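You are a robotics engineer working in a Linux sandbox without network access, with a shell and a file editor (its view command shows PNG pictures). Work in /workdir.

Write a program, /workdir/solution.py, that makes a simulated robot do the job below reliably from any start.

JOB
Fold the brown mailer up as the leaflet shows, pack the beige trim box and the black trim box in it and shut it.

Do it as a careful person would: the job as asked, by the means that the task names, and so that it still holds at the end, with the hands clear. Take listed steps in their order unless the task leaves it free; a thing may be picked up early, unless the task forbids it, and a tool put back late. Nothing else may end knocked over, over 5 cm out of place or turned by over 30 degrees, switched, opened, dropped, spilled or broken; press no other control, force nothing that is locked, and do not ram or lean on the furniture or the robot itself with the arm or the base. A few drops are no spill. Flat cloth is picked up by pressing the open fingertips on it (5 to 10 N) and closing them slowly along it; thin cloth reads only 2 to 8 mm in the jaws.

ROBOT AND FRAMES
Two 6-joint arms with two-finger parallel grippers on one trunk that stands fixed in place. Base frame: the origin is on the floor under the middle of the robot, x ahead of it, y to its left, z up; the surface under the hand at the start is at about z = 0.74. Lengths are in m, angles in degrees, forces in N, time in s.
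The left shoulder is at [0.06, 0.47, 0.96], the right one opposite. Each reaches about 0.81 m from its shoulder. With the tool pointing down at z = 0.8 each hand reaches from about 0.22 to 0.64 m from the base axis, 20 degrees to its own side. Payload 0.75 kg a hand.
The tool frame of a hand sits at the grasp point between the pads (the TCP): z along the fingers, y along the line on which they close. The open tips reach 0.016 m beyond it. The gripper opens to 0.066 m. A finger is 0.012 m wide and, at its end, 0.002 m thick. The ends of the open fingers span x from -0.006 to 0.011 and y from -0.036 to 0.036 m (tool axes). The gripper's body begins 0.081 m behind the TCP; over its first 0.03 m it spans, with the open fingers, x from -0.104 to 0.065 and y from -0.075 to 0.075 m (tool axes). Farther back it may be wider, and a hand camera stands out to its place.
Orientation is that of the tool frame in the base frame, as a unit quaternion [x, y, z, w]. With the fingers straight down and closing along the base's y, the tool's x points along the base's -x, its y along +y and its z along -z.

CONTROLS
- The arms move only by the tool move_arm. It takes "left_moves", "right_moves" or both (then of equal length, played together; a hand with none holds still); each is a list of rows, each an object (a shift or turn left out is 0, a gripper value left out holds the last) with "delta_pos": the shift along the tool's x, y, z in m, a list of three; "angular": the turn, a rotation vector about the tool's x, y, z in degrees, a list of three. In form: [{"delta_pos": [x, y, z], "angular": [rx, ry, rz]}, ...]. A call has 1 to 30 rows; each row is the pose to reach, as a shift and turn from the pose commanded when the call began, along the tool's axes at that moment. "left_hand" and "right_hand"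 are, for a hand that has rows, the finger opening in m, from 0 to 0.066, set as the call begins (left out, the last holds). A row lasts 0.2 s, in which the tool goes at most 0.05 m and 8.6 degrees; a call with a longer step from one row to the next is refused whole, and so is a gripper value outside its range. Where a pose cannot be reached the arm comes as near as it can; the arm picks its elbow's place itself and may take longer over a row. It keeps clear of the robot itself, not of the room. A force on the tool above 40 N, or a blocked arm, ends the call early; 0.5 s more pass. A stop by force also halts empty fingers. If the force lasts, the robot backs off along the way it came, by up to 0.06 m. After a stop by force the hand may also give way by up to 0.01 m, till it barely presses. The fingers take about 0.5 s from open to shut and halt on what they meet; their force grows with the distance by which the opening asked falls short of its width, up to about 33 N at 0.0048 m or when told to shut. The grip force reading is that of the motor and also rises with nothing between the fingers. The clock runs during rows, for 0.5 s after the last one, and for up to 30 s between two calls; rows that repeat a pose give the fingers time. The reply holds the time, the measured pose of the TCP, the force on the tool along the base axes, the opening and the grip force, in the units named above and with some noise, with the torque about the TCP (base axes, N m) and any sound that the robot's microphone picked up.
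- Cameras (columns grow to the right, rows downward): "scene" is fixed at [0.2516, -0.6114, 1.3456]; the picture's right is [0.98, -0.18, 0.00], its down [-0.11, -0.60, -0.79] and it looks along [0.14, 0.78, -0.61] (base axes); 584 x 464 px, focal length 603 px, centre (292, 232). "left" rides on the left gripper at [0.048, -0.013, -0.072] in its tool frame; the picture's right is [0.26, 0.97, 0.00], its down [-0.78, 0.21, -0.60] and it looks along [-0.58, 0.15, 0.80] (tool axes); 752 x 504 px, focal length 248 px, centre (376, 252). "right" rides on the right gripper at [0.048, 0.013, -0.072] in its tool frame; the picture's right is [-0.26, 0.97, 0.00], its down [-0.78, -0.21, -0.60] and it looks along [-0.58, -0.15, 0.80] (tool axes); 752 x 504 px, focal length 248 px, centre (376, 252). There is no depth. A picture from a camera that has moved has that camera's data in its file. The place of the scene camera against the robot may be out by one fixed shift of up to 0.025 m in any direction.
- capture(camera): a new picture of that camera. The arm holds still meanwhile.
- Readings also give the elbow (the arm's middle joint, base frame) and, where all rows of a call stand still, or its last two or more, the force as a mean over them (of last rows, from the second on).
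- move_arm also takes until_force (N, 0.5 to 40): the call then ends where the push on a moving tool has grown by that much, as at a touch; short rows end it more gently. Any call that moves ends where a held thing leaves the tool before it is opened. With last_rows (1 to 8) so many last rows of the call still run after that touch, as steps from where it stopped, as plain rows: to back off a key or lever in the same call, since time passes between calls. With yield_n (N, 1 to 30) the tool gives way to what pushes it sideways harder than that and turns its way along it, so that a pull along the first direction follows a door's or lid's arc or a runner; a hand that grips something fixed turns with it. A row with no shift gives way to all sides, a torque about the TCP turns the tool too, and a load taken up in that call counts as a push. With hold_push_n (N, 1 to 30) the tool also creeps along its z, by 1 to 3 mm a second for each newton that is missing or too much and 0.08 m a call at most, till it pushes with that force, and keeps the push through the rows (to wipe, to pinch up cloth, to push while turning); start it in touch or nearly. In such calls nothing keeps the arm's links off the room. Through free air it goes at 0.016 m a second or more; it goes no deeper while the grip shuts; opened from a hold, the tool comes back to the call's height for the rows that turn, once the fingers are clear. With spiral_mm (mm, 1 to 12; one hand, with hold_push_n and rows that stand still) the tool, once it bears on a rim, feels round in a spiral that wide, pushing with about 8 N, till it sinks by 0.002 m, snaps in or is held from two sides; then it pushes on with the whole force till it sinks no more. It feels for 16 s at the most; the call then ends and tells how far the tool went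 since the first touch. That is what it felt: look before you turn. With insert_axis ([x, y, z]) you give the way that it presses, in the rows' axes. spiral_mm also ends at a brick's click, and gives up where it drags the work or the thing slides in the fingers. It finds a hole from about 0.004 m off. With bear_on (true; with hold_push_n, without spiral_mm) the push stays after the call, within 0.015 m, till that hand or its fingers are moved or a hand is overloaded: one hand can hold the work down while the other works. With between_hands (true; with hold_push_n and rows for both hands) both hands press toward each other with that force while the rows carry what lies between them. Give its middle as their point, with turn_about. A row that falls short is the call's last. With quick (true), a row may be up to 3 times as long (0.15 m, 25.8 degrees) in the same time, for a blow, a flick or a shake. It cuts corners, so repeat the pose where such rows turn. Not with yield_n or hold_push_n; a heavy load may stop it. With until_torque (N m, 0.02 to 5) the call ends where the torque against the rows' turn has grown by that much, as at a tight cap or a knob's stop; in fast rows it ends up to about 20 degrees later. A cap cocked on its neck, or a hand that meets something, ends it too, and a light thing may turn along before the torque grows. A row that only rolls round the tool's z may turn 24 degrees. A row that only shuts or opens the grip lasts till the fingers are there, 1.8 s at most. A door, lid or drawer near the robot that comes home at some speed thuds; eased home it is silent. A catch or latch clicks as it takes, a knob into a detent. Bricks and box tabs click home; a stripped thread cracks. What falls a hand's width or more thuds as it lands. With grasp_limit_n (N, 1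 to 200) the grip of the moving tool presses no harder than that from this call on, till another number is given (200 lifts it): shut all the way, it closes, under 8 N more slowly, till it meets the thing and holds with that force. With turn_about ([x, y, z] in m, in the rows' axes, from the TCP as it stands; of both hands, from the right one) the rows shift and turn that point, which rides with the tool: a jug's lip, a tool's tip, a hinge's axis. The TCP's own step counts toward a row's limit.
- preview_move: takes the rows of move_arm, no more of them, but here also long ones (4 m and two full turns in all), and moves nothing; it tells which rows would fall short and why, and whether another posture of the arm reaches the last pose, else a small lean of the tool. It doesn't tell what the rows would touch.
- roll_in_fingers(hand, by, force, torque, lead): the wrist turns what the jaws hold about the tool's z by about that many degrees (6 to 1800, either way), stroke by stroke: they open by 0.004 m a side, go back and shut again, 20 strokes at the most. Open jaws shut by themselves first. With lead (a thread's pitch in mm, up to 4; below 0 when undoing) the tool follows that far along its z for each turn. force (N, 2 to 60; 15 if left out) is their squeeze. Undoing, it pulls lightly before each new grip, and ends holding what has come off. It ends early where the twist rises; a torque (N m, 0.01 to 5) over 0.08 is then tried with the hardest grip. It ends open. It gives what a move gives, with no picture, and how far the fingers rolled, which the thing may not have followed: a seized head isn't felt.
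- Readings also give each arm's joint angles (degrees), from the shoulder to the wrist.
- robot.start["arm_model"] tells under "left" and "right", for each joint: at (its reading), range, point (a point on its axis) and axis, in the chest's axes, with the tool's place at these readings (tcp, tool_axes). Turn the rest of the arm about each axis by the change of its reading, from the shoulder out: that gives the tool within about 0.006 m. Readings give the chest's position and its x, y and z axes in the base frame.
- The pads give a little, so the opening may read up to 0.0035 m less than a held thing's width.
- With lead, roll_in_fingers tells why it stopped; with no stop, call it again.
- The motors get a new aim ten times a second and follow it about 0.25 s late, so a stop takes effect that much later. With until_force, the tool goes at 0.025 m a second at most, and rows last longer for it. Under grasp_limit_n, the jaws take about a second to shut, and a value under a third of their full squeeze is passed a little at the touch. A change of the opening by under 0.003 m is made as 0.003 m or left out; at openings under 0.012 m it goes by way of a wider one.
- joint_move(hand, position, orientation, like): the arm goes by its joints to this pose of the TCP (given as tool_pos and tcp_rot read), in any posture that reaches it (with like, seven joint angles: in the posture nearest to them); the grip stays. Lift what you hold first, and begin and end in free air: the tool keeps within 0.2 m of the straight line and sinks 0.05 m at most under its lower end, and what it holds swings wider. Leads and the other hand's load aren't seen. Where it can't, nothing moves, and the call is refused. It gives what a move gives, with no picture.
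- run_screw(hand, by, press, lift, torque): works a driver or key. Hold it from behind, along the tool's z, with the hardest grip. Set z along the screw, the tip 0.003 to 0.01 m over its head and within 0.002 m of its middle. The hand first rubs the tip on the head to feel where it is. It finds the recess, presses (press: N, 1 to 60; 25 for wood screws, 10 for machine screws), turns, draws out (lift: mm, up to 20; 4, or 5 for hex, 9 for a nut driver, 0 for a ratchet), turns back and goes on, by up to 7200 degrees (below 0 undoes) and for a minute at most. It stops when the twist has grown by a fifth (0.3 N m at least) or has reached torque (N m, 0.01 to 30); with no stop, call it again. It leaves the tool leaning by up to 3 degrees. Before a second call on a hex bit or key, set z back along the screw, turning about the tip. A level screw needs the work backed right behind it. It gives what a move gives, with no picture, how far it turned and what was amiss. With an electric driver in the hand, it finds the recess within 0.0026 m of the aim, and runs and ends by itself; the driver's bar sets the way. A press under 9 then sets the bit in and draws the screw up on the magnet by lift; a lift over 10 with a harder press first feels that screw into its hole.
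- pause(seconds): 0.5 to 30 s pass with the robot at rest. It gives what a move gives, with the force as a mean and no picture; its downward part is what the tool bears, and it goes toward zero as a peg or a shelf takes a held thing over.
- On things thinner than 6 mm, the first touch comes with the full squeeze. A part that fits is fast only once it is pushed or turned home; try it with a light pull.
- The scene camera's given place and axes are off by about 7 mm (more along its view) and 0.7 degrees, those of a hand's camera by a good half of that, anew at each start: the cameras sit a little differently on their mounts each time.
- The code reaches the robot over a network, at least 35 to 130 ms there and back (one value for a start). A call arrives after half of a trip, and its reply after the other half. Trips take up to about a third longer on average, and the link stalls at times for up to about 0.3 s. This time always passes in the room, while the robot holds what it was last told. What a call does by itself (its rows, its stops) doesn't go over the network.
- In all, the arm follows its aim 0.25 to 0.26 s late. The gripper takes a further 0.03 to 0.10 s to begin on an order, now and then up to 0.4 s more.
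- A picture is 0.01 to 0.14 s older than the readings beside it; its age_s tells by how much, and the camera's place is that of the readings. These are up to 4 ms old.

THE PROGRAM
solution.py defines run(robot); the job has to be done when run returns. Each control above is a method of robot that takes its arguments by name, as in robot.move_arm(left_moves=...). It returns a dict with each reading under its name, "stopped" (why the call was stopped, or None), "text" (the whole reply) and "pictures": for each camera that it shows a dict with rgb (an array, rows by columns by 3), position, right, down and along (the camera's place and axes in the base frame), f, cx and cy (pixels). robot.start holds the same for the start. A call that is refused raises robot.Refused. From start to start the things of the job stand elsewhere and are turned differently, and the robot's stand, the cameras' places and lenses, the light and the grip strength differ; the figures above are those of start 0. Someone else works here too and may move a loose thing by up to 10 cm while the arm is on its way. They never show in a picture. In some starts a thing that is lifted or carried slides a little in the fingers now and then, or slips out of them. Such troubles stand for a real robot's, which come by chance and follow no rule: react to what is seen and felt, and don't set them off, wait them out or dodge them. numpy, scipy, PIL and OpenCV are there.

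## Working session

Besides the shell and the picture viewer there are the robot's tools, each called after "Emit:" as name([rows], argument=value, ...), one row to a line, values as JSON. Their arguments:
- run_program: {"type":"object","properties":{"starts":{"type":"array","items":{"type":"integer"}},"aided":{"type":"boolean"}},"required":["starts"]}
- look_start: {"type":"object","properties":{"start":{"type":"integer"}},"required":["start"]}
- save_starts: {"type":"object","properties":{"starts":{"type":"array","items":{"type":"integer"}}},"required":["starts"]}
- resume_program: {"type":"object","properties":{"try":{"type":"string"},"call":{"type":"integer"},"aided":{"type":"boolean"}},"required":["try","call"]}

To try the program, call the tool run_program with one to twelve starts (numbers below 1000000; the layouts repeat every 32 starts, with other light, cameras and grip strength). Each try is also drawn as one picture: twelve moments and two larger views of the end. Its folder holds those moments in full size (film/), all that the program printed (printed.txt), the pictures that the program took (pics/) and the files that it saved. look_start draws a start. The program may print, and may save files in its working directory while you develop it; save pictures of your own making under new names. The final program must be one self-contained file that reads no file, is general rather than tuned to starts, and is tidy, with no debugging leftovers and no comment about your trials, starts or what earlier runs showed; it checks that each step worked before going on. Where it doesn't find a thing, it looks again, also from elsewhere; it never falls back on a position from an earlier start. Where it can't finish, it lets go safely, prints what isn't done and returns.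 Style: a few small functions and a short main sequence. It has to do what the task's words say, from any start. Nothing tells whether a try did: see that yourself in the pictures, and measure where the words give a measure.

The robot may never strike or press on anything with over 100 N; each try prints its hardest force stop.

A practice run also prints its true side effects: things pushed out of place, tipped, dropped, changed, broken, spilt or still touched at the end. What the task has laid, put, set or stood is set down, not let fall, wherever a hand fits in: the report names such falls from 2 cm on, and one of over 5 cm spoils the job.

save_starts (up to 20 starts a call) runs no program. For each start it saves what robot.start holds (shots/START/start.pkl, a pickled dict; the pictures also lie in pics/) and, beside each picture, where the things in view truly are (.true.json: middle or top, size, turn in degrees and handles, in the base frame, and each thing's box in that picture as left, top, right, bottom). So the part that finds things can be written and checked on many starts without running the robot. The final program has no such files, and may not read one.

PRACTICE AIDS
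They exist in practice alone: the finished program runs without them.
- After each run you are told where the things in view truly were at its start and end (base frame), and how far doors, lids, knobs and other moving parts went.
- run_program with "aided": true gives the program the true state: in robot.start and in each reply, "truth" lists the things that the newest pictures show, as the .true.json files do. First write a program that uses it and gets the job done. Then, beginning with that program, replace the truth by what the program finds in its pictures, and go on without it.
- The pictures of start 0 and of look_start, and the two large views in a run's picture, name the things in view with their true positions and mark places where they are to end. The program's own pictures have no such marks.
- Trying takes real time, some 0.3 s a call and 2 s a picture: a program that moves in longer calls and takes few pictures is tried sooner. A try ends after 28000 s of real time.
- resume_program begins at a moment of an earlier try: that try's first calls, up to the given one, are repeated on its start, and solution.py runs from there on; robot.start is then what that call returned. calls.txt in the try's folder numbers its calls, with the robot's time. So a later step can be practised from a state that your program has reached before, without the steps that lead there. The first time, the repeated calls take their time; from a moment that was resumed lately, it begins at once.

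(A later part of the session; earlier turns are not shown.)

View /workdir/pics/r5.png

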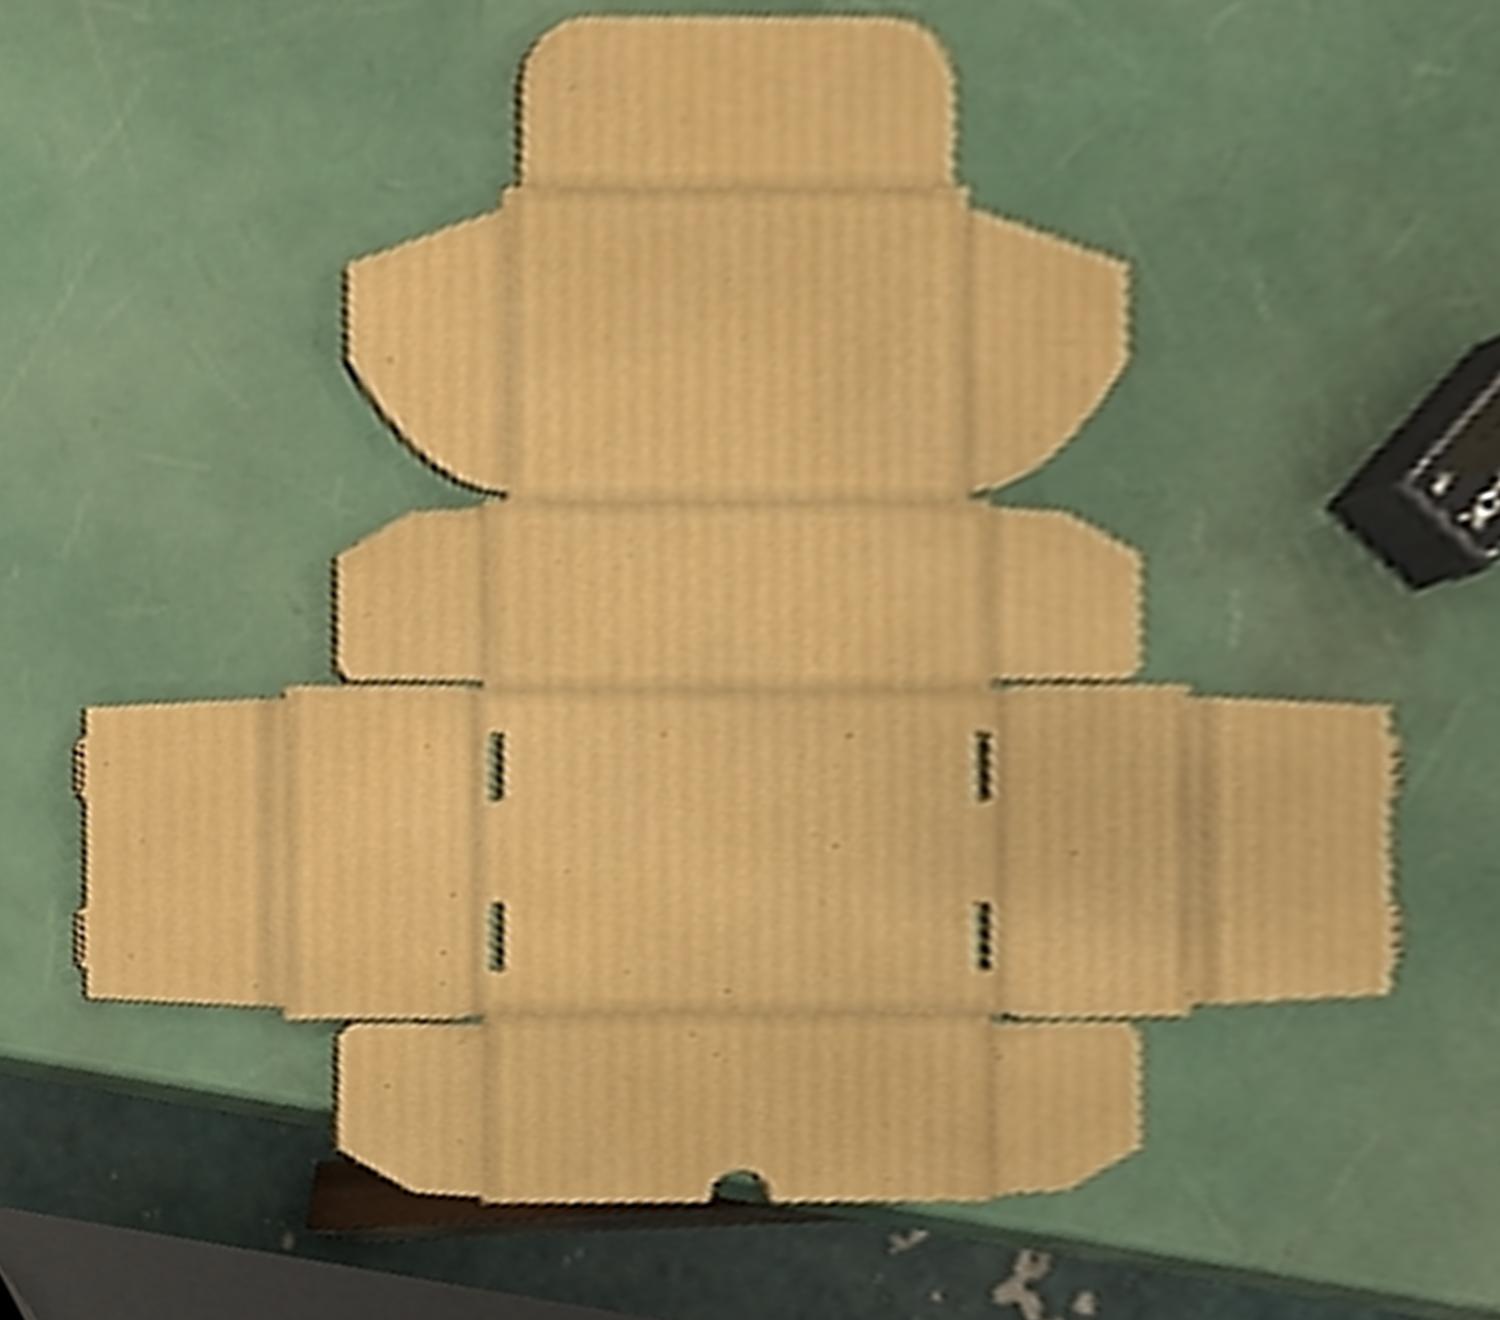

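```bash
cd /workdir; cat > lay.py <<'E'
import pickle,json,numpy as np,cv2
def top(pic,S=320,z=0.74):
    Y,X=np.meshgrid(np.arange(0.7*S,-0.6*S,-1)/S,np.arange(0.95*S,0,-1)/S)
    P=np.stack([X,Y,np.full_like(X,z)],-1)-np.array(pic['position'])
    d=P@np.array(pic['along']); d=np.maximum(d,1e-3)
    x=pic['f']*(P@np.array(pic['right']))/d+pic['cx']-.5;y=pic['f']*(P@np.array(pic['down']))/d+pic['cy']-.5
    return cv2.remap(pic['rgb'],x.astype('f4'),y.astype('f4'),cv2.INTER_LINEAR)
for part in (0,1):
  ims=[]
  for i in range(16*part,16*part+16):
    s=pickle.load(open(f'shots/{i}/start.pkl','rb'))
    im=top(s['pictures']['scene']).copy()
    for c in ('right','left'):
        t=top(s['pictures'][c]); m=(im.max(2)<55)&(t.max(2)>im.max(2)); im[m]=t[m]
    for x in np.arange(0.2,0.9,0.2): cv2.line(im,(0,int((0.95-x)*320)),(500,int((0.95-x)*320)),(255,255,0),1)
    for y in np.arange(-0.4,0.7,0.2): cv2.line(im,(int((0.7-y)*320),0),(int((0.7-y)*320),500),(255,0,0) if abs(y)<.01 else (255,255,0),1)
    cv2.putText(im,str(i),(5,25),0,0.9,(255,255,255),2)
    ims.append(im)
  cv2.imwrite(f'pics/lay{part}.png',np.vstack([np.hstack(ims[k*4:k*4+4]) for k in range(4)])[...,::-1])
E
python3 lay.py
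```

```text
(no output)
```

View /workdir/pics/lay0.png

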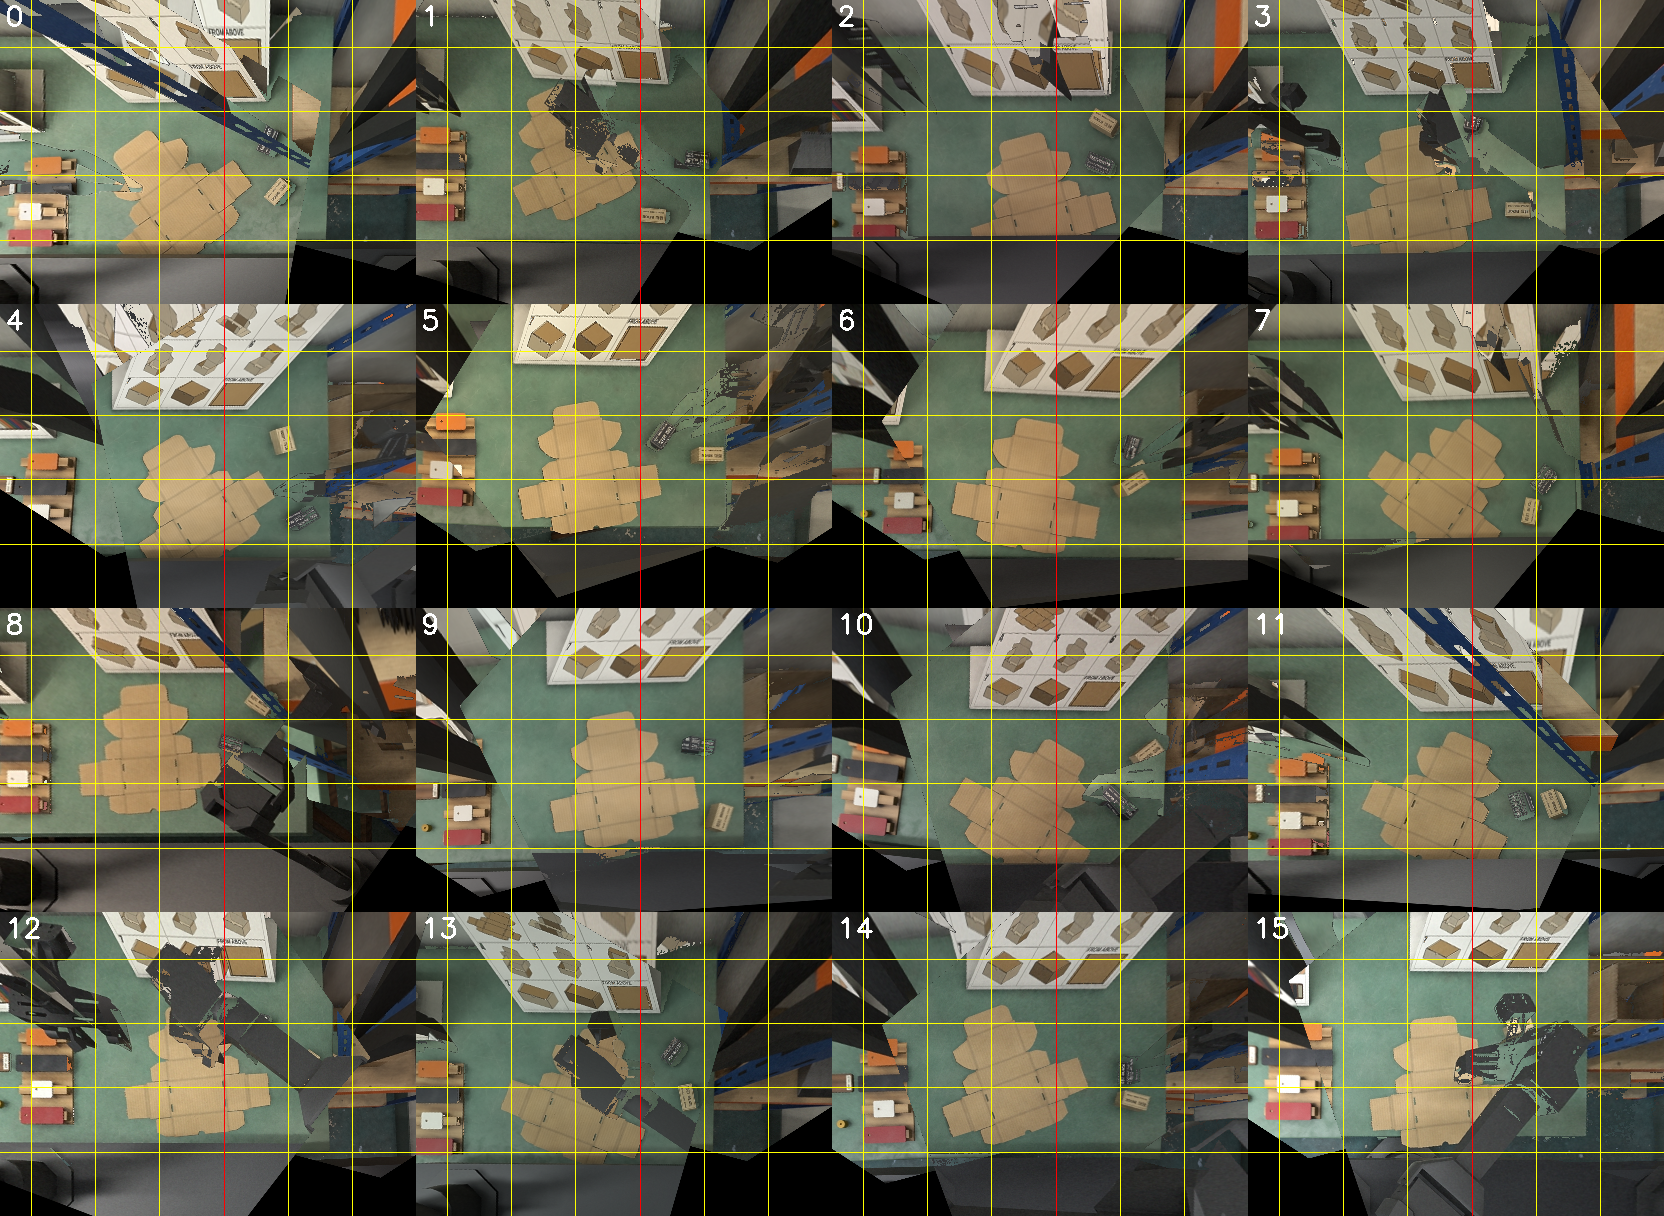

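View /workdir/pics/lay1.png

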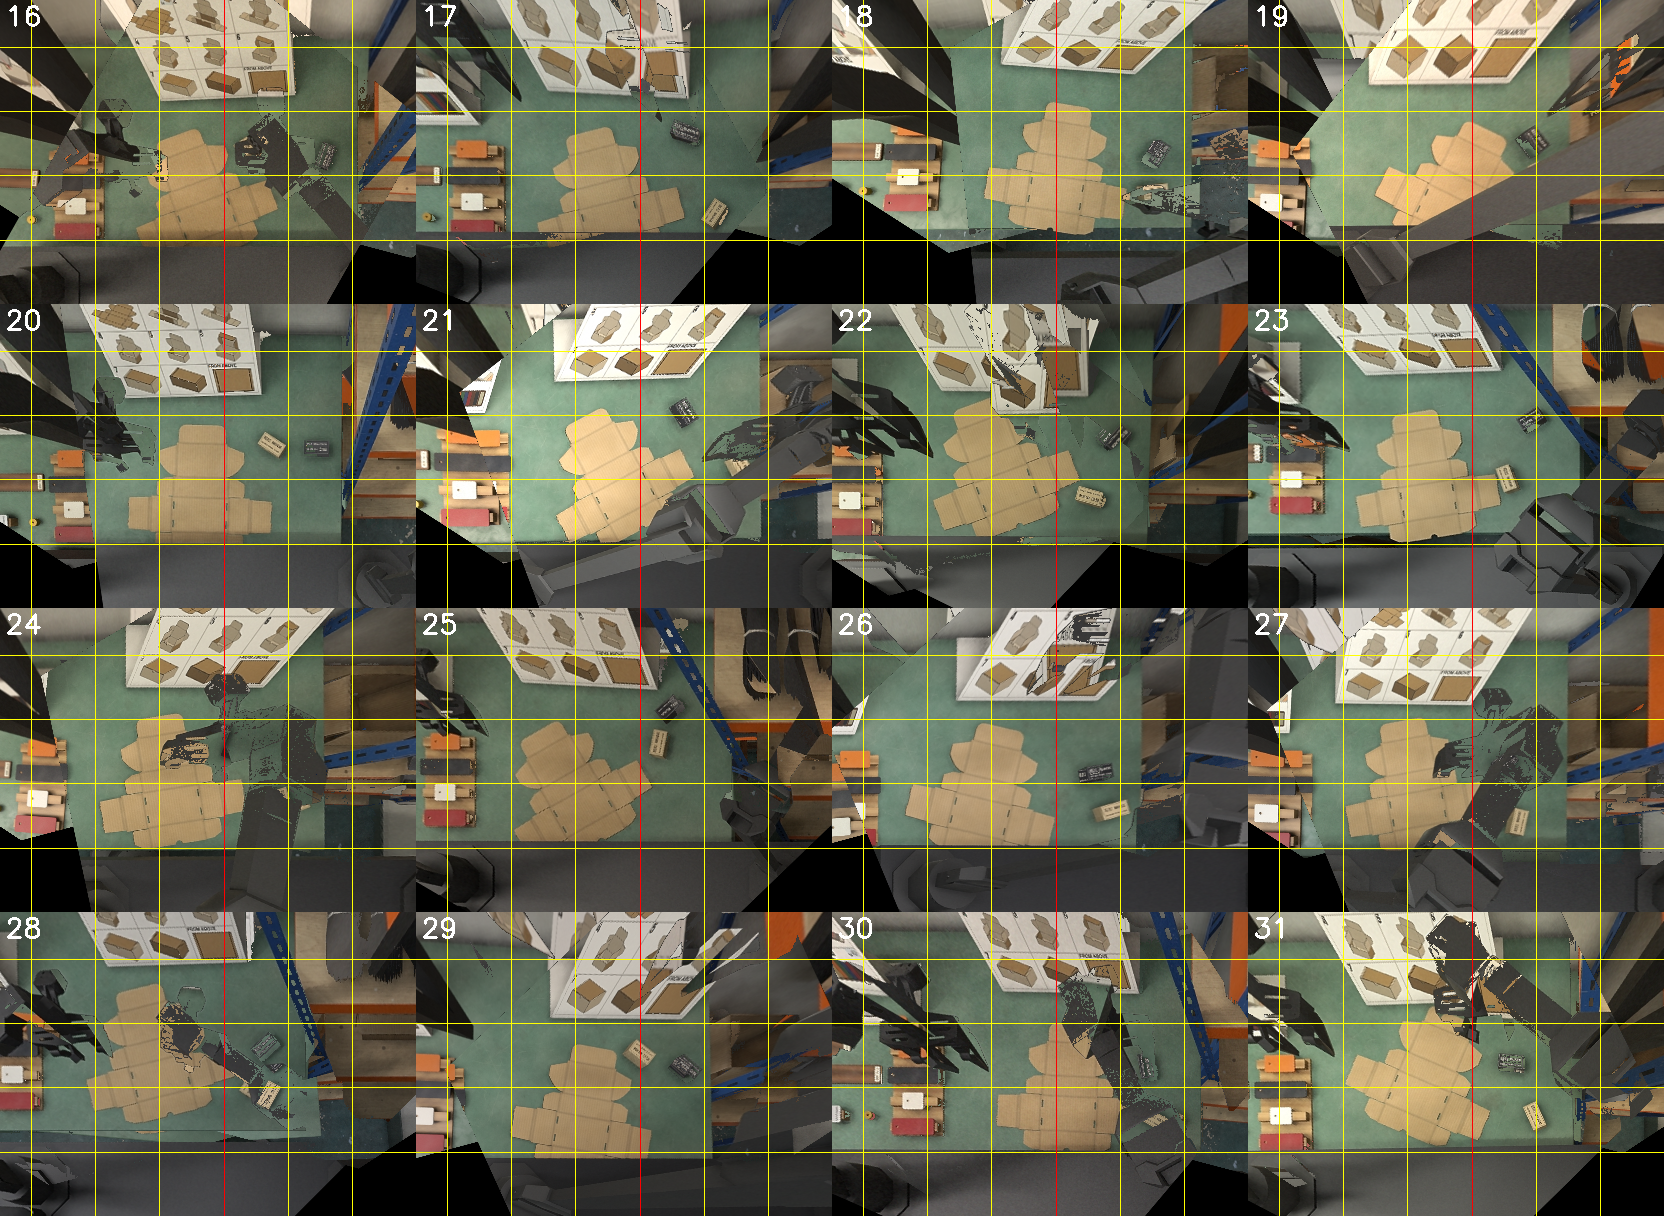

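```bash
cd /workdir; mkdir -p dev; cat > dev/base.py <<'E'
import numpy as np, pickle, cv2
from scipy.spatial.transform import Rotation as Rot, Slerp
np.set_printoptions(suppress=True,precision=4,linewidth=200)
H=('left','right')
def pose(r,h): return np.array(r[h+'_tool_pos']), Rot.from_quat(r[h+'_tcp_rot'])
def tool(z,y):
    z=np.array(z,float);z/=np.linalg.norm(z);y=np.array(y,float);y=y-z*(y@z);y/=np.linalg.norm(y)
    return Rot.from_matrix(np.c_[np.cross(y,z),y,z])
TIP=np.array([0.0025,0,0.016])
class A:
    def __init__(s,robot):
        s.robot=robot; s.r=robot.start; s.log=[]
        s.cmd={h:pose(s.r,h) for h in H}
        s.T={}; s.upd(s.r)
    def upd(s,r):
        s.now={}
        for t in r.get('truth',[]):
            s.T[t['name']]=t; s.now[t['name']]=t
    def ang(s):
        return ' '.join(f"{''.join(w[0] for w in k.split()[2:]) if k.split()[-1]!='wing' else k.split()[2][0]+'W'}={t['now']:.0f}" for k,t in sorted(s.now.items()) if 'now' in t)+' M=%s %s t%s'%(s.T['brown mailer']['centre'],s.T['brown mailer']['yaw'],s.T['brown mailer']['tilt'])
    def cap(s,c,tag=''):
        r=s.robot.capture(camera=c); s.upd(r); s.log.append(dict(tag=tag,cam=c,pic=r['pictures'][c],r={k:v for k,v in s.r.items() if k!='pictures'},truth=r.get('truth')))
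        print('  cap',c,tag,s.ang()); return r['pictures'][c]
    def save(s): pickle.dump(s.log,open('log.pkl','wb'))
    def path(s,paths,step=0.03,astep=7,hands={},tag='',**kw):
        # paths: hand -> list of (tip point, R)
        n=len(next(iter(paths.values()))); rows={h:[] for h in paths}
        prev={h:s.cmd[h] for h in paths}
        for i in range(n):
            tg={h:(np.array(paths[h][i][0],float)-paths[h][i][1].apply(TIP),paths[h][i][1]) for h in paths}
            k=int(max(max(1,np.ceil(np.linalg.norm(tg[h][0]-prev[h][0])/step-1e-6),np.ceil((prev[h][1].inv()*tg[h][1]).magnitude()/np.radians(astep)-1e-6)) for h in paths))
            for h in paths:
                rv=(prev[h][1].inv()*tg[h][1]).as_rotvec()
                for j in range(1,k+1): rows[h].append((prev[h][0]+(tg[h][0]-prev[h][0])*j/k,prev[h][1]*Rot.from_rotvec(rv*j/k)))
            prev=tg
        N=len(next(iter(rows.values())))
        for i in range(0,N,30):
            a={}
            for h in paths:
                p0,R0=s.cmd[h]
                a[h+'_moves']=[dict(delta_pos=list(R0.inv().apply(p-p0)),angular=list((R0.inv()*R).as_rotvec(degrees=True))) for p,R in rows[h][i:i+30]]
                if h in hands: a[h+'_hand']=hands[h]
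            s.r=s.robot.move_arm(**a,**kw); s.upd(s.r)
            extra=[l for l in s.r['text'].split('\n') if not any(l.startswith(p) for p in ('t:','left_','right_','chest','left joints','right joints'))]
            for h in paths:
                p,R=rows[h][i:i+30][-1]; s.cmd[h]=(p,R)
                q,Q=pose(s.r,h)
                print(tag,h,'tip',np.round((q+Q.apply(TIP))*1000,1),'err',np.round((q-p)*1000,1),np.round((Q*R.inv()).as_rotvec(degrees=True),1),'F',s.r[h+'_wrist_force'],'o',s.r[h+'_opening'],'t',s.r['t'],extra or '')
                if s.r['stopped'] or 'short' in s.r['text']: s.cmd[h]=(q,Q)
            if s.r['stopped']: break
        return s.r
    def go(s,h,p,R=None,hand=None,**kw):
        return s.path({h:[(p,s.cmd[h][1] if R is None else R)]},hands={} if hand is None else {h:hand},**kw)
    def tip(s,h):
        q,Q=pose(s.r,h); return q+Q.apply(TIP)
    def ctip(s,h):
        q,Q=s.cmd[h]; return q+Q.apply(TIP)
    def frame(s):
        m=s.T['brown mailer']; R=Rot.from_euler('z',m['yaw'],degrees=True); c=np.array(m['centre'][:2]+[0.74])
        return (lambda u,v,w:c+R.apply(np.array([u,v,w])/1000)),(lambda u,v,w:R.apply([u,v,w]))
E
cat > mk.sh <<'E'
#!/bin/bash
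cat "$@" > /workdir/solution.py
E
chmod +x mk.sh
cat > dev/e1.py <<'E'
def run(robot):
    a=A(robot); P,D=a.frame()
    RL=tool([0.2,-0.4,-1],[0.8,0.6,0]); RR=tool([0.2,0.4,-1],[-0.8,0.6,0])
    a.path({'left':[([0.33,0.2,0.9],RL)],'right':[([0.33,-0.15,0.9],RR)]},hands={'left':0.066,'right':0.066})
    a.cap('left');a.cap('right');a.cap('scene')
    a.path({'left':[([0.33,0.2,0.9],RL)],'right':[([0.33,-0.15,0.9],RR)]},hands={'left':0.0,'right':0.0})
    a.cap('left');a.cap('right')
    a.go('left',P(-40,0,30)); a.cap('left'); a.cap('right')
    for z in (20,15,10,5,0,-5,-10,-15):
        a.go('left',P(-40,0,z))
        if z in (10,0,-15): a.cap('left')
    a.cap('right');a.cap('scene')
    a.go('left',P(-40,0,30)); a.cap('left')
    a.go('left',P(-40,0,-20),until_force=4); a.cap('left')
    a.go('left',P(-40,0,30))
    a.go('left',P(-40,0,10))
    a.path({'left':[(P(-40,0,10),RL)]*8},hold_push_n=8,bear_on=True); a.cap('left')
    print(a.r['text'])
    a.go('right',P(150,0,30),RR); a.cap('right');a.cap('left')
    print(a.r['text'])
    for z in (10,5,0,-5,-10):
        a.go('right',P(150,0,z))
    a.cap('right')
    a.save()
E
./mk.sh dev/base.py dev/e1.py
```

```text
(no output)
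```

Emit:
run_program(starts=[18], aided=true)

```text
start 18: the program ran to its end; ended at 28 s after 40 calls; force stops 0; side effects: ml box is still touched; ml box right side is still touched; picture: runs/004_start18/film.png
truly, at the start (base frame, m): brown mailer middle [0.35, 0.003, 0.741], turned -99.0 degrees; trim box middle [0.355, -0.294, 0.75], turned -82.0 degrees; brown mailer inside top [0.354, 0.003, 0.743], turned -99.0 degrees; trim box middle [0.471, -0.305, 0.75], turned 148.0 degrees; brown mailer front wall middle [0.265, 0.017, 0.741], turned to 0.0 degrees (shut 90.0, open 0.0); brown mailer back wall middle [0.434, -0.01, 0.741], turned to -0.0 degrees (shut 90.0, open 0.0); brown mailer left outer wall middle [0.368, 0.122, 0.741], turned to -0.0 degrees (shut 90.0, open 0.0); brown mailer right outer wall middle [0.331, -0.115, 0.741], turned to -0.0 degrees (shut 90.0, open 0.0); brown mailer left front ear middle [0.283, 0.124, 0.741], turned to -0.0 degrees (shut 90.0, open 0.0); brown mailer left back ear middle [0.449, 0.098, 0.741], turned to 0.0 degrees (shut 90.0, open 0.0); brown mailer right front ear middle [0.25, -0.091, 0.741], turned to -0.0 degrees (shut 90.0, open 0.0); brown mailer right back ear middle [0.416, -0.117, 0.741], turned to 0.0 degrees (shut 90.0, open 0.0); brown mailer left wall top middle [0.373, 0.156, 0.741], turned to 0.0 degrees (shut 90.0, open 0.0); brown mailer right wall top middle [0.326, -0.15, 0.741], turned to 0.0 degrees (shut 90.0, open 0.0); brown mailer lid middle [0.517, -0.023, 0.741], turned to -0.0 degrees (shut 90.0, open 0.0); brown mailer left inner wall middle [0.379, 0.19, 0.741], turned to 0.0 degrees (shut 90.0, open 0.0)
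truly, at the end (base frame, m): brown mailer middle [0.358, -0.009, 0.741], turned -99.0 degrees; trim box middle [0.355, -0.294, 0.75], turned -82.0 degrees; trim box middle [0.471, -0.305, 0.75], turned 148.0 degrees; brown mailer right wall top middle [0.335, -0.162, 0.741], turned to 0.3 degrees (shut 90.0, open 0.0); brown mailer right outer wall middle [0.34, -0.128, 0.741], turned to -0.0 degrees (shut 90.0, open 0.0); brown mailer right inner wall middle [0.33, -0.196, 0.742], turned to 0.0 degrees (shut 90.0, open 0.0); brown mailer front wall middle [0.274, 0.003, 0.742], turned to 0.0 degrees (shut 90.0, open 0.0); brown mailer left outer wall middle [0.376, 0.109, 0.742], turned to 0.0 degrees (shut 90.0, open 0.0); brown mailer right back ear middle [0.425, -0.129, 0.742], turned to 0.0 degrees (shut 90.0, open 0.0); brown mailer right front ear middle [0.259, -0.104, 0.742], turned to 0.0 degrees (shut 90.0, open 0.0); brown mailer back wall middle [0.443, -0.022, 0.742], turned to 0.0 degrees (shut 90.0, open 0.0); brown mailer left front ear middle [0.291, 0.111, 0.742], turned to 0.0 degrees (shut 90.0, open 0.0); brown mailer left back ear middle [0.457, 0.086, 0.742], turned to 0.0 degrees (shut 90.0, open 0.0); brown mailer left wall top middle [0.381, 0.144, 0.742], turned to -0.0 degrees (shut 90.0, open 0.0); brown mailer left inner wall middle [0.386, 0.178, 0.742], turned to -0.0 degrees (shut 90.0, open 0.0); brown mailer right lid wing middle [0.511, -0.134, 0.742], turned to 0.0 degrees (shut 90.0, open 0.0)
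truly, parts that move: brown mailer front wall turns from 90 (shut) to 0 (open) degrees: 0 at the start, 0 to 0 on the way, 0 at the end; brown mailer back wall turns from 90 (shut) to 0 (open) degrees: -0 at the start, -0 to -0 on the way, 0 at the end; brown mailer left outer wall turns from 90 (shut) to 0 (open) degrees: -0 at the start, -0 to -0 on the way, 0 at the end; brown mailer right outer wall turns from 90 (shut) to 0 (open) degrees: -0 at the start, -0 to -0 on the way, -0 at the end; brown mailer left front ear turns from 90 (shut) to 0 (open) degrees: -0 at the start, -0 to -0 on the way, 0 at the end; brown mailer left back ear turns from 90 (shut) to 0 (open) degrees: 0 at the start, 0 to 0 on the way, 0 at the end; brown mailer right front ear turns from 90 (shut) to 0 (open) degrees: -0 at the start, -0 to -0 on the way, 0 at the end; brown mailer right back ear turns from 90 (shut) to 0 (open) degrees: 0 at the start, 0 to 0 on the way, 0 at the end
left_torque: [0.14, 0.12, 0.02]
left_opening: 0.0
left_gripper_force: 18.6
left_joint angles: [53.6, 38.7, 0.0, 97.1, 11.2, 19.7, -9.7]
left_elbow: [0.199, 0.2819, 1.157]
right_tool_pos: [0.328, -0.1564, 0.9172]
right_tcp_rot: [-0.445, 0.871, 0.12, 0.169]
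right_wrist_force: [-0.8, -0.5, 1.2]
right_mean force: [-1.38, -0.24, 0.69]
right_torque: [-0.11, 0.08, -0.03]
right_opening: 0.0
right_gripper_force: 19.7
right_joint angles: [46.4, 3.5, 0.0, 117.9, 11.0, 36.0, -15.4]
right_elbow: [0.1139, -0.414, 1.2559]
left joints allow a turn about the tool's z of: [160.0, -180.0]
chest position: [-0.0001, 0.0, 0.96]
chest axes: [[1.0, 0.0, 0.0001], [0.0, 1.0, -0.0001], [-0.0001, 0.0001, 1.0]]
 right tip [ 332.4 -146.1  777.1] err [ 5.6 -1.   7.1] [ 0.3 -0.9 -0.1] F [0.4, 1.2, 2.3] o 0.0 t 23.5 
  cap right  bw=0 fw=0 lbe=0 lfe=0 liw=-0 low=0 lwt=-0 rbe=0 rfe=0 riw=0 row=0 rwt=0 M=[0.358, -0.009, 0.741] -99.0 t0
  cap left  bw=0 fw=0 lbe=0 lfe=0 liw=-0 low=0 lwt=-0 rbe=0 rfe=0 riw=-0 row=0 rwt=0 M=[0.358, -0.009, 0.741] -99.0 t0
t: 23.5
left_tool_pos: [0.3631, 0.037, 0.7611]
left_tcp_rot: [0.439, 0.871, -0.128, 0.178]
left_wrist_force: [-5.3, 7.7, 10.6]
left_still pressing with: 8
left_torque: [0.17, 0.13, 0.04]
left_opening: 0.0
left_gripper_force: 19.3
left_joint angles: [53.6, 38.8, 0.0, 96.9, 11.2, 19.7, -9.7]
left_elbow: [0.199, 0.2808, 1.1559]
right_tool_pos: [0.3306, -0.1502, 0.7927]
right_tcp_rot: [-0.444, 0.87, 0.123, 0.176]
right_wrist_force: [0.4, 1.2, 2.3]
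right_torque: [-0.05, 0.09, 0.01]
right_opening: 0.0
right_gripper_force: 19.7
right_joint angles: [46.8, 21.1, 0.0, 123.4, 28.5, 13.2, -33.9]
right_elbow: [0.1721, -0.3511, 1.2179]
right joints allow a turn about the tool's z of: [210.0, -140.0]
chest position: [-0.0001, 0.0, 0.96]
chest axes: [[1.0, 0.0, 0.0001], [0.0, 1.0, -0.0001], [-0.0001, 0.0001, 1.0]]
 right tip [ 332.  -146.2  756.3] err [ 5.2 -1.1  6.3] [ 0.3 -0.8 -0.2] F [1.0, -0.6, 3.1] o 0.0 t 24.6 
 right tip [ 331.4 -146.6  750.3] err [ 4.7 -1.4  5.3] [ 0.1 -0.6 -0.2] F [-1.0, -2.2, 3.6] o 0.0 t 25.4 
 right tip [ 331.3 -146.5  744.9] err [ 4.5 -1.3  4.9] [ 0.1 -0.7 -0.2] F [-0.7, -1.0, 4.0] o 0.0 t 26.3 
 right tip [ 331.8 -145.2  743.8] err [ 5.  -0.1  8.7] [ 0.5 -0.9 -0.2] F [-3.3, -6.3, 9.7] o 0.0 t 27.1 
 right tip [ 332.7 -143.6  743.2] err [ 5.9  1.3 13.1] [ 1.  -1.1 -0.1] F [-6.8, -11.1, 19.4] o 0.0 t 27.9 
  cap right  bw=0 fw=0 lbe=0 lfe=0 liw=-0 low=0 lwt=-0 rbe=0 rfe=0 riw=0 rW=0 row=-0 rwt=0 M=[0.358, -0.009, 0.741] -99.0 t0
```

```bash
cd /workdir; d=$(ls -d runs/* | tail -1); cat $d/printed.txt; ls $d $d/pics
```

```text
 left tip [329.8 198.7 900.6] err [-0.2 -1.2  0.6] [-0.1  0.2 -0. ] F [5.2, -4.5, -0.4] o 0.066 t 2.4 
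 right tip [ 331.6 -152.5  904.2] err [ 1.4 -2.5  4.2] [-0.1 -0.5 -0.6] F [0.7, 0.5, 2.5] o 0.066 t 2.4 
  cap left  bw=-0 lbe=0 lfe=-0 liw=0 low=-0 lwt=0 rbe=0 rfe=-0 riw=0 rW=0 row=-0 rwt=0 M=[0.35, 0.003, 0.741] -99.0 t0
  cap right  bw=-0 lbe=0 lfe=-0 liw=0 low=-0 lwt=0 rbe=0 rfe=-0 riw=0 rW=0 row=-0 rwt=0 M=[0.35, 0.003, 0.741] -99.0 t0
  cap scene  bw=-0 lbe=0 lfe=-0 liw=0 low=-0 lwt=0 rbe=0 rfe=-0 riw=0 rW=0 row=-0 rwt=0 M=[0.35, 0.003, 0.741] -99.0 t0
 left tip [328.8 198.9 899.9] err [-1.2 -1.  -0.1] [-0.4  0.3 -0.3] F [3.3, -2.9, -2.8] o 0.0 t 4.2 
 right tip [ 330.8 -151.9  902.8] err [ 0.5 -1.9  2.8] [-0.1 -0.7 -0.1] F [1.1, -0.2, 1.1] o 0.0 t 4.2 
  cap left  bw=-0 lbe=0 lfe=-0 liw=0 low=-0 lwt=0 rbe=0 rfe=-0 riw=0 rW=0 row=-0 rwt=0 M=[0.35, 0.003, 0.741] -99.0 t0
  cap right  bw=-0 lbe=0 lfe=-0 liw=0 low=-0 lwt=0 rbe=0 rfe=-0 riw=0 rW=0 row=-0 rwt=0 M=[0.35, 0.003, 0.741] -99.0 t0
 left tip [355.7  44.6 775.3] err [-0.5  2.1  5.3] [-0.1  0.2  0.2] F [-3.8, 6.4, 2.2] o 0.0 t 6.5 
  cap left  bw=-0 fw=0 lbe=0 lfe=-0 liw=0 low=-0 lwt=0 rbe=0 rfe=-0 riw=0 row=-0 rwt=0 M=[0.35, 0.003, 0.741] -99.0 t0
  cap right  bw=-0 fw=0 lbe=0 lfe=-0 liw=0 low=-0 lwt=0 rbe=0 rfe=-0 riw=0 row=-0 rwt=0 M=[0.35, 0.003, 0.741] -99.0 t0
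 left tip [357.   43.2 765. ] err [0.8 0.7 5. ] [-0.1  0.1  0.4] F [-4.0, 3.5, 2.0] o 0.0 t 7.8 
 left tip [357.6  42.6 760.5] err [1.3 0.2 5.5] [-0.3  0.   0.2] F [-3.0, 4.6, 3.0] o 0.0 t 8.6 
 left tip [357.5  42.6 755.2] err [1.2 0.2 5.2] [-0.3  0.   0.2] F [-2.2, 3.8, 3.6] o 0.0 t 9.4 
  cap left  bw=-0 fw=0 lbe=0 lfe=-0 liw=0 low=-0 lwt=0 rbe=0 rfe=-0 riw=0 row=-0 rwt=0 M=[0.35, 0.003, 0.741] -99.0 t0
 left tip [357.1  42.8 749.1] err [0.8 0.4 4.1] [-0.3  0.   0.2] F [-4.8, 4.5, 4.2] o 0.0 t 10.4 
 left tip [357.5  42.3 745.8] err [ 1.2 -0.1  5.8] [-0.3  0.   0.2] F [-3.8, 5.5, 4.3] o 0.0 t 11.2 
  cap left  bw=-0 fw=0 lbe=0 lfe=0 liw=-0 low=0 lwt=-0 rbe=0 rfe=0 riw=-0 row=0 rwt=-0 M=[0.35, 0.003, 0.741] -99.0 t0
 left tip [359.2  39.9 745.6] err [ 2.8 -2.4 10.5] [-0.8 -0.4  0.3] F [-6.0, 7.5, 10.1] o 0.0 t 12.2 
 left tip [361.4  37.  745.5] err [ 4.9 -5.1 15.4] [-1.4 -0.7  0.4] F [-6.7, 8.8, 16.3] o 0.0 t 13.2 
 left tip [363.   34.7 745.5] err [ 6.4 -7.3 20.3] [-1.8 -1.1  0.3] F [-5.8, 9.6, 20.0] o 0.0 t 14.0 
  cap left  bw=0 fw=0 lbe=0 lfe=0 liw=-0 low=0 lwt=-0 rbe=0 rfe=0 riw=0 row=0 rwt=0 M=[0.355, -0.004, 0.741] -99.0 t0
  cap right  bw=0 fw=0 lbe=0 lfe=0 liw=-0 low=0 lwt=-0 rbe=0 rfe=0 riw=0 row=0 rwt=0 M=[0.355, -0.004, 0.741] -99.0 t0
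  cap scene  bw=0 fw=0 lbe=0 lfe=0 liw=-0 low=0 lwt=-0 rbe=0 rfe=0 riw=0 row=0 rwt=0 M=[0.355, -0.004, 0.741] -99.0 t0
 left tip [356.8  42.5 764.2] err [ 0.6 -0.  -5.8] [ 0.1  0.2 -0.1] F [5.3, -5.9, -4.6] o 0.0 t 15.4 
  cap left  bw=-0 fw=0 lbe=0 lfe=0 liw=-0 low=0 lwt=-0 rbe=0 rfe=0 riw=0 row=0 rwt=0 M=[0.354, -0.003, 0.742] -99.0 t0
 left tip [356.8  42.9 745.9] err [ 0.6  0.4 25.9] [-0.1  0.2  0.2] F [0.2, 0.0, -4.1] o 0.0 t 17.7 ["stopped in row 2 (left hand): the force on the tool changed by as much as was asked; the commanded pose now lies on the row's line, as far along as the tool got"]
  cap left  bw=-0 fw=0 lbe=0 lfe=0 liw=-0 low=0 lwt=-0 rbe=0 rfe=0 riw=0 row=0 rwt=0 M=[0.353, -0.002, 0.741] -99.0 t0
 left tip [356.7  43.  766.4] err [ 0.5  0.5 -3.6] [ 0.2 -0.1  0. ] F [4.6, -3.6, -5.1] o 0.0 t 18.6 
 left tip [359.6  39.7 762.3] err [ 3.2 -2.6 12.2] [-0.8 -0.7  0.5] F [0.9, -1.8, 3.4] o 0.0 t 19.5 
 left tip [364.1  34.1 745.7] err [ 7.6 -8.2 -4.4] [-0.9 -0.7  0.6] F [-5.0, 7.2, 9.6] o 0.0 t 21.7 
  cap left  bw=0 fw=0 lbe=0 lfe=0 liw=-0 low=0 lwt=-0 rbe=0 rfe=0 riw=0 row=0 rwt=0 M=[0.357, -0.007, 0.741] -99.0 t0
t: 21.7
left_tool_pos: [0.3623, 0.0383, 0.7612]
left_tcp_rot: [0.439, 0.872, -0.127, 0.177]
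left_wrist_force: [-5.0, 7.2, 9.6]
left_mean force: [-4.32, 6.16, 6.89]
left_still pressing with: 8
left_torque: [0.14, 0.12, 0.02]
left_opening: 0.0
left_gripper_force: 18.6
left_joint angles: [53.6, 38.7, 0.0, 97.1, 11.2, 19.7, -9.7]
left_elbow: [0.199, 0.2819, 1.157]
right_tool_pos: [0.328, -0.1564, 0.9172]
right_tcp_rot: [-0.445, 0.871, 0.12, 0.169]
right_wrist_force: [-0.8, -0.5, 1.2]
right_mean force: [-1.38, -0.24, 0.69]
right_torque: [-0.11, 0.08, -0.03]
right_opening: 0.0
right_gripper_force: 19.7
right_joint angles: [46.4, 3.5, 0.0, 117.9, 11.0, 36.0, -15.4]
right_elbow: [0.1139, -0.414, 1.2559]
left joints allow a turn about the tool's z of: [160.0, -180.0]
chest position: [-0.0001, 0.0, 0.96]
chest axes: [[1.0, 0.0, 0.0001], [0.0, 1.0, -0.0001], [-0.0001, 0.0001, 1.0]]
 right tip [ 332.4 -146.1  777.1] err [ 5.6 -1.   7.1] [ 0.3 -0.9 -0.1] F [0.4, 1.2, 2.3] o 0.0 t 23.5 
  cap right  bw=0 fw=0 lbe=0 lfe=0 liw=-0 low=0 lwt=-0 rbe=0 rfe=0 riw=0 row=0 rwt=0 M=[0.358, -0.009, 0.741] -99.0 t0
  cap left  bw=0 fw=0 lbe=0 lfe=0 liw=-0 low=0 lwt=-0 rbe=0 rfe=0 riw=-0 row=0 rwt=0 M=[0.358, -0.009, 0.741] -99.0 t0
t: 23.5
left_tool_pos: [0.3631, 0.037, 0.7611]
left_tcp_rot: [0.439, 0.871, -0.128, 0.178]
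left_wrist_force: [-5.3, 7.7, 10.6]
left_still pressing with: 8
left_torque: [0.17, 0.13, 0.04]
left_opening: 0.0
left_gripper_force: 19.3
left_joint angles: [53.6, 38.8, 0.0, 96.9, 11.2, 19.7, -9.7]
left_elbow: [0.199, 0.2808, 1.1559]
right_tool_pos: [0.3306, -0.1502, 0.7927]
right_tcp_rot: [-0.444, 0.87, 0.123, 0.176]
right_wrist_force: [0.4, 1.2, 2.3]
right_torque: [-0.05, 0.09, 0.01]
right_opening: 0.0
right_gripper_force: 19.7
right_joint angles: [46.8, 21.1, 0.0, 123.4, 28.5, 13.2, -33.9]
right_elbow: [0.1721, -0.3511, 1.2179]
right joints allow a turn about the tool's z of: [210.0, -140.0]
chest position: [-0.0001, 0.0, 0.96]
chest axes: [[1.0, 0.0, 0.0001], [0.0, 1.0, -0.0001], [-0.0001, 0.0001, 1.0]]
 right tip [ 332.  -146.2  756.3] err [ 5.2 -1.1  6.3] [ 0.3 -0.8 -0.2] F [1.0, -0.6, 3.1] o 0.0 t 24.6 
 right tip [ 331.4 -146.6  750.3] err [ 4.7 -1.4  5.3] [ 0.1 -0.6 -0.2] F [-1.0, -2.2, 3.6] o 0.0 t 25.4 
 right tip [ 331.3 -146.5  744.9] err [ 4.5 -1.3  4.9] [ 0.1 -0.7 -0.2] F [-0.7, -1.0, 4.0] o 0.0 t 26.3 
 right tip [ 331.8 -145.2  743.8] err [ 5.  -0.1  8.7] [ 0.5 -0.9 -0.2] F [-3.3, -6.3, 9.7] o 0.0 t 27.1 
 right tip [ 332.7 -143.6  743.2] err [ 5.9  1.3 13.1] [ 1.  -1.1 -0.1] F [-6.8, -11.1, 19.4] o 0.0 t 27.9 
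  cap right  bw=0 fw=0 lbe=0 lfe=0 liw=-0 low=0 lwt=-0 rbe=0 rfe=0 riw=0 rW=0 row=-0 rwt=0 M=[0.358, -0.009, 0.741] -99.0 t0
runs/004_start18:
calls.txt
film
film.png
log.pkl
pics
printed.txt
solution.py

runs/004_start18/pics:
000_left.json
000_left.png
000_right.json
000_right.png
000_scene.json
000_scene.png
002_left.json
002_left.png
003_right.json
003_right.png
004_scene.json
004_scene.png
006_left.json
006_left.png
007_right.json
007_right.png
009_left.json
009_left.png
010_right.json
010_right.png
015_left.json
015_left.png
018_left.json
018_left.png
023_left.json
023_left.png
024_right.json
024_right.png
025_scene.json
025_scene.png
027_left.json
027_left.png
029_left.json
029_left.png
034_left.json
034_left.png
036_right.json
036_right.png
037_left.json
037_left.png
044_right.json
044_right.png
```

```bash
cd /workdir; cat > mont.py <<'E'
import sys,glob
from PIL import Image, ImageDraw
# mont.py run cols scale names...
run=sorted(glob.glob(f'/workdir/runs/{sys.argv[1]}*'))[-1] if sys.argv[1]!='-' else sorted(glob.glob('/workdir/runs/*'))[-1]
cols=int(sys.argv[2]);sc=float(sys.argv[3]);fs=[]
for n in sys.argv[4:]:
    fs+=sorted(glob.glob(f'{run}/pics/{n}*.png')) or sorted(glob.glob(f'{run}/{n}*.png'))+sorted(glob.glob(f'{run}/{n}*.jpg'))
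ims=[]
for f in fs:
    im=Image.open(f)
    if f.endswith('left.png') or f.endswith('right.png'): im=im.rotate(180)
    im=im.point(lambda v:int(255*(v/255)**0.7)).resize((int(im.width*sc),int(im.height*sc)),Image.LANCZOS)
    ImageDraw.Draw(im).text((4,4),f.split('/')[-1],fill=(255,255,0)); ims.append(im)
W=max(i.width for i in ims);Hh=max(i.height for i in ims)
o=Image.new('RGB',(W*cols,Hh*((len(ims)+cols-1)//cols)))
for i,im in enumerate(ims): o.paste(im,((i%cols)*W,(i//cols)*Hh))
o.save('/workdir/pics/m.png')
E
python3 mont.py 004 2 1 002 003 010 018 024 025
```

```text
(no output)
```

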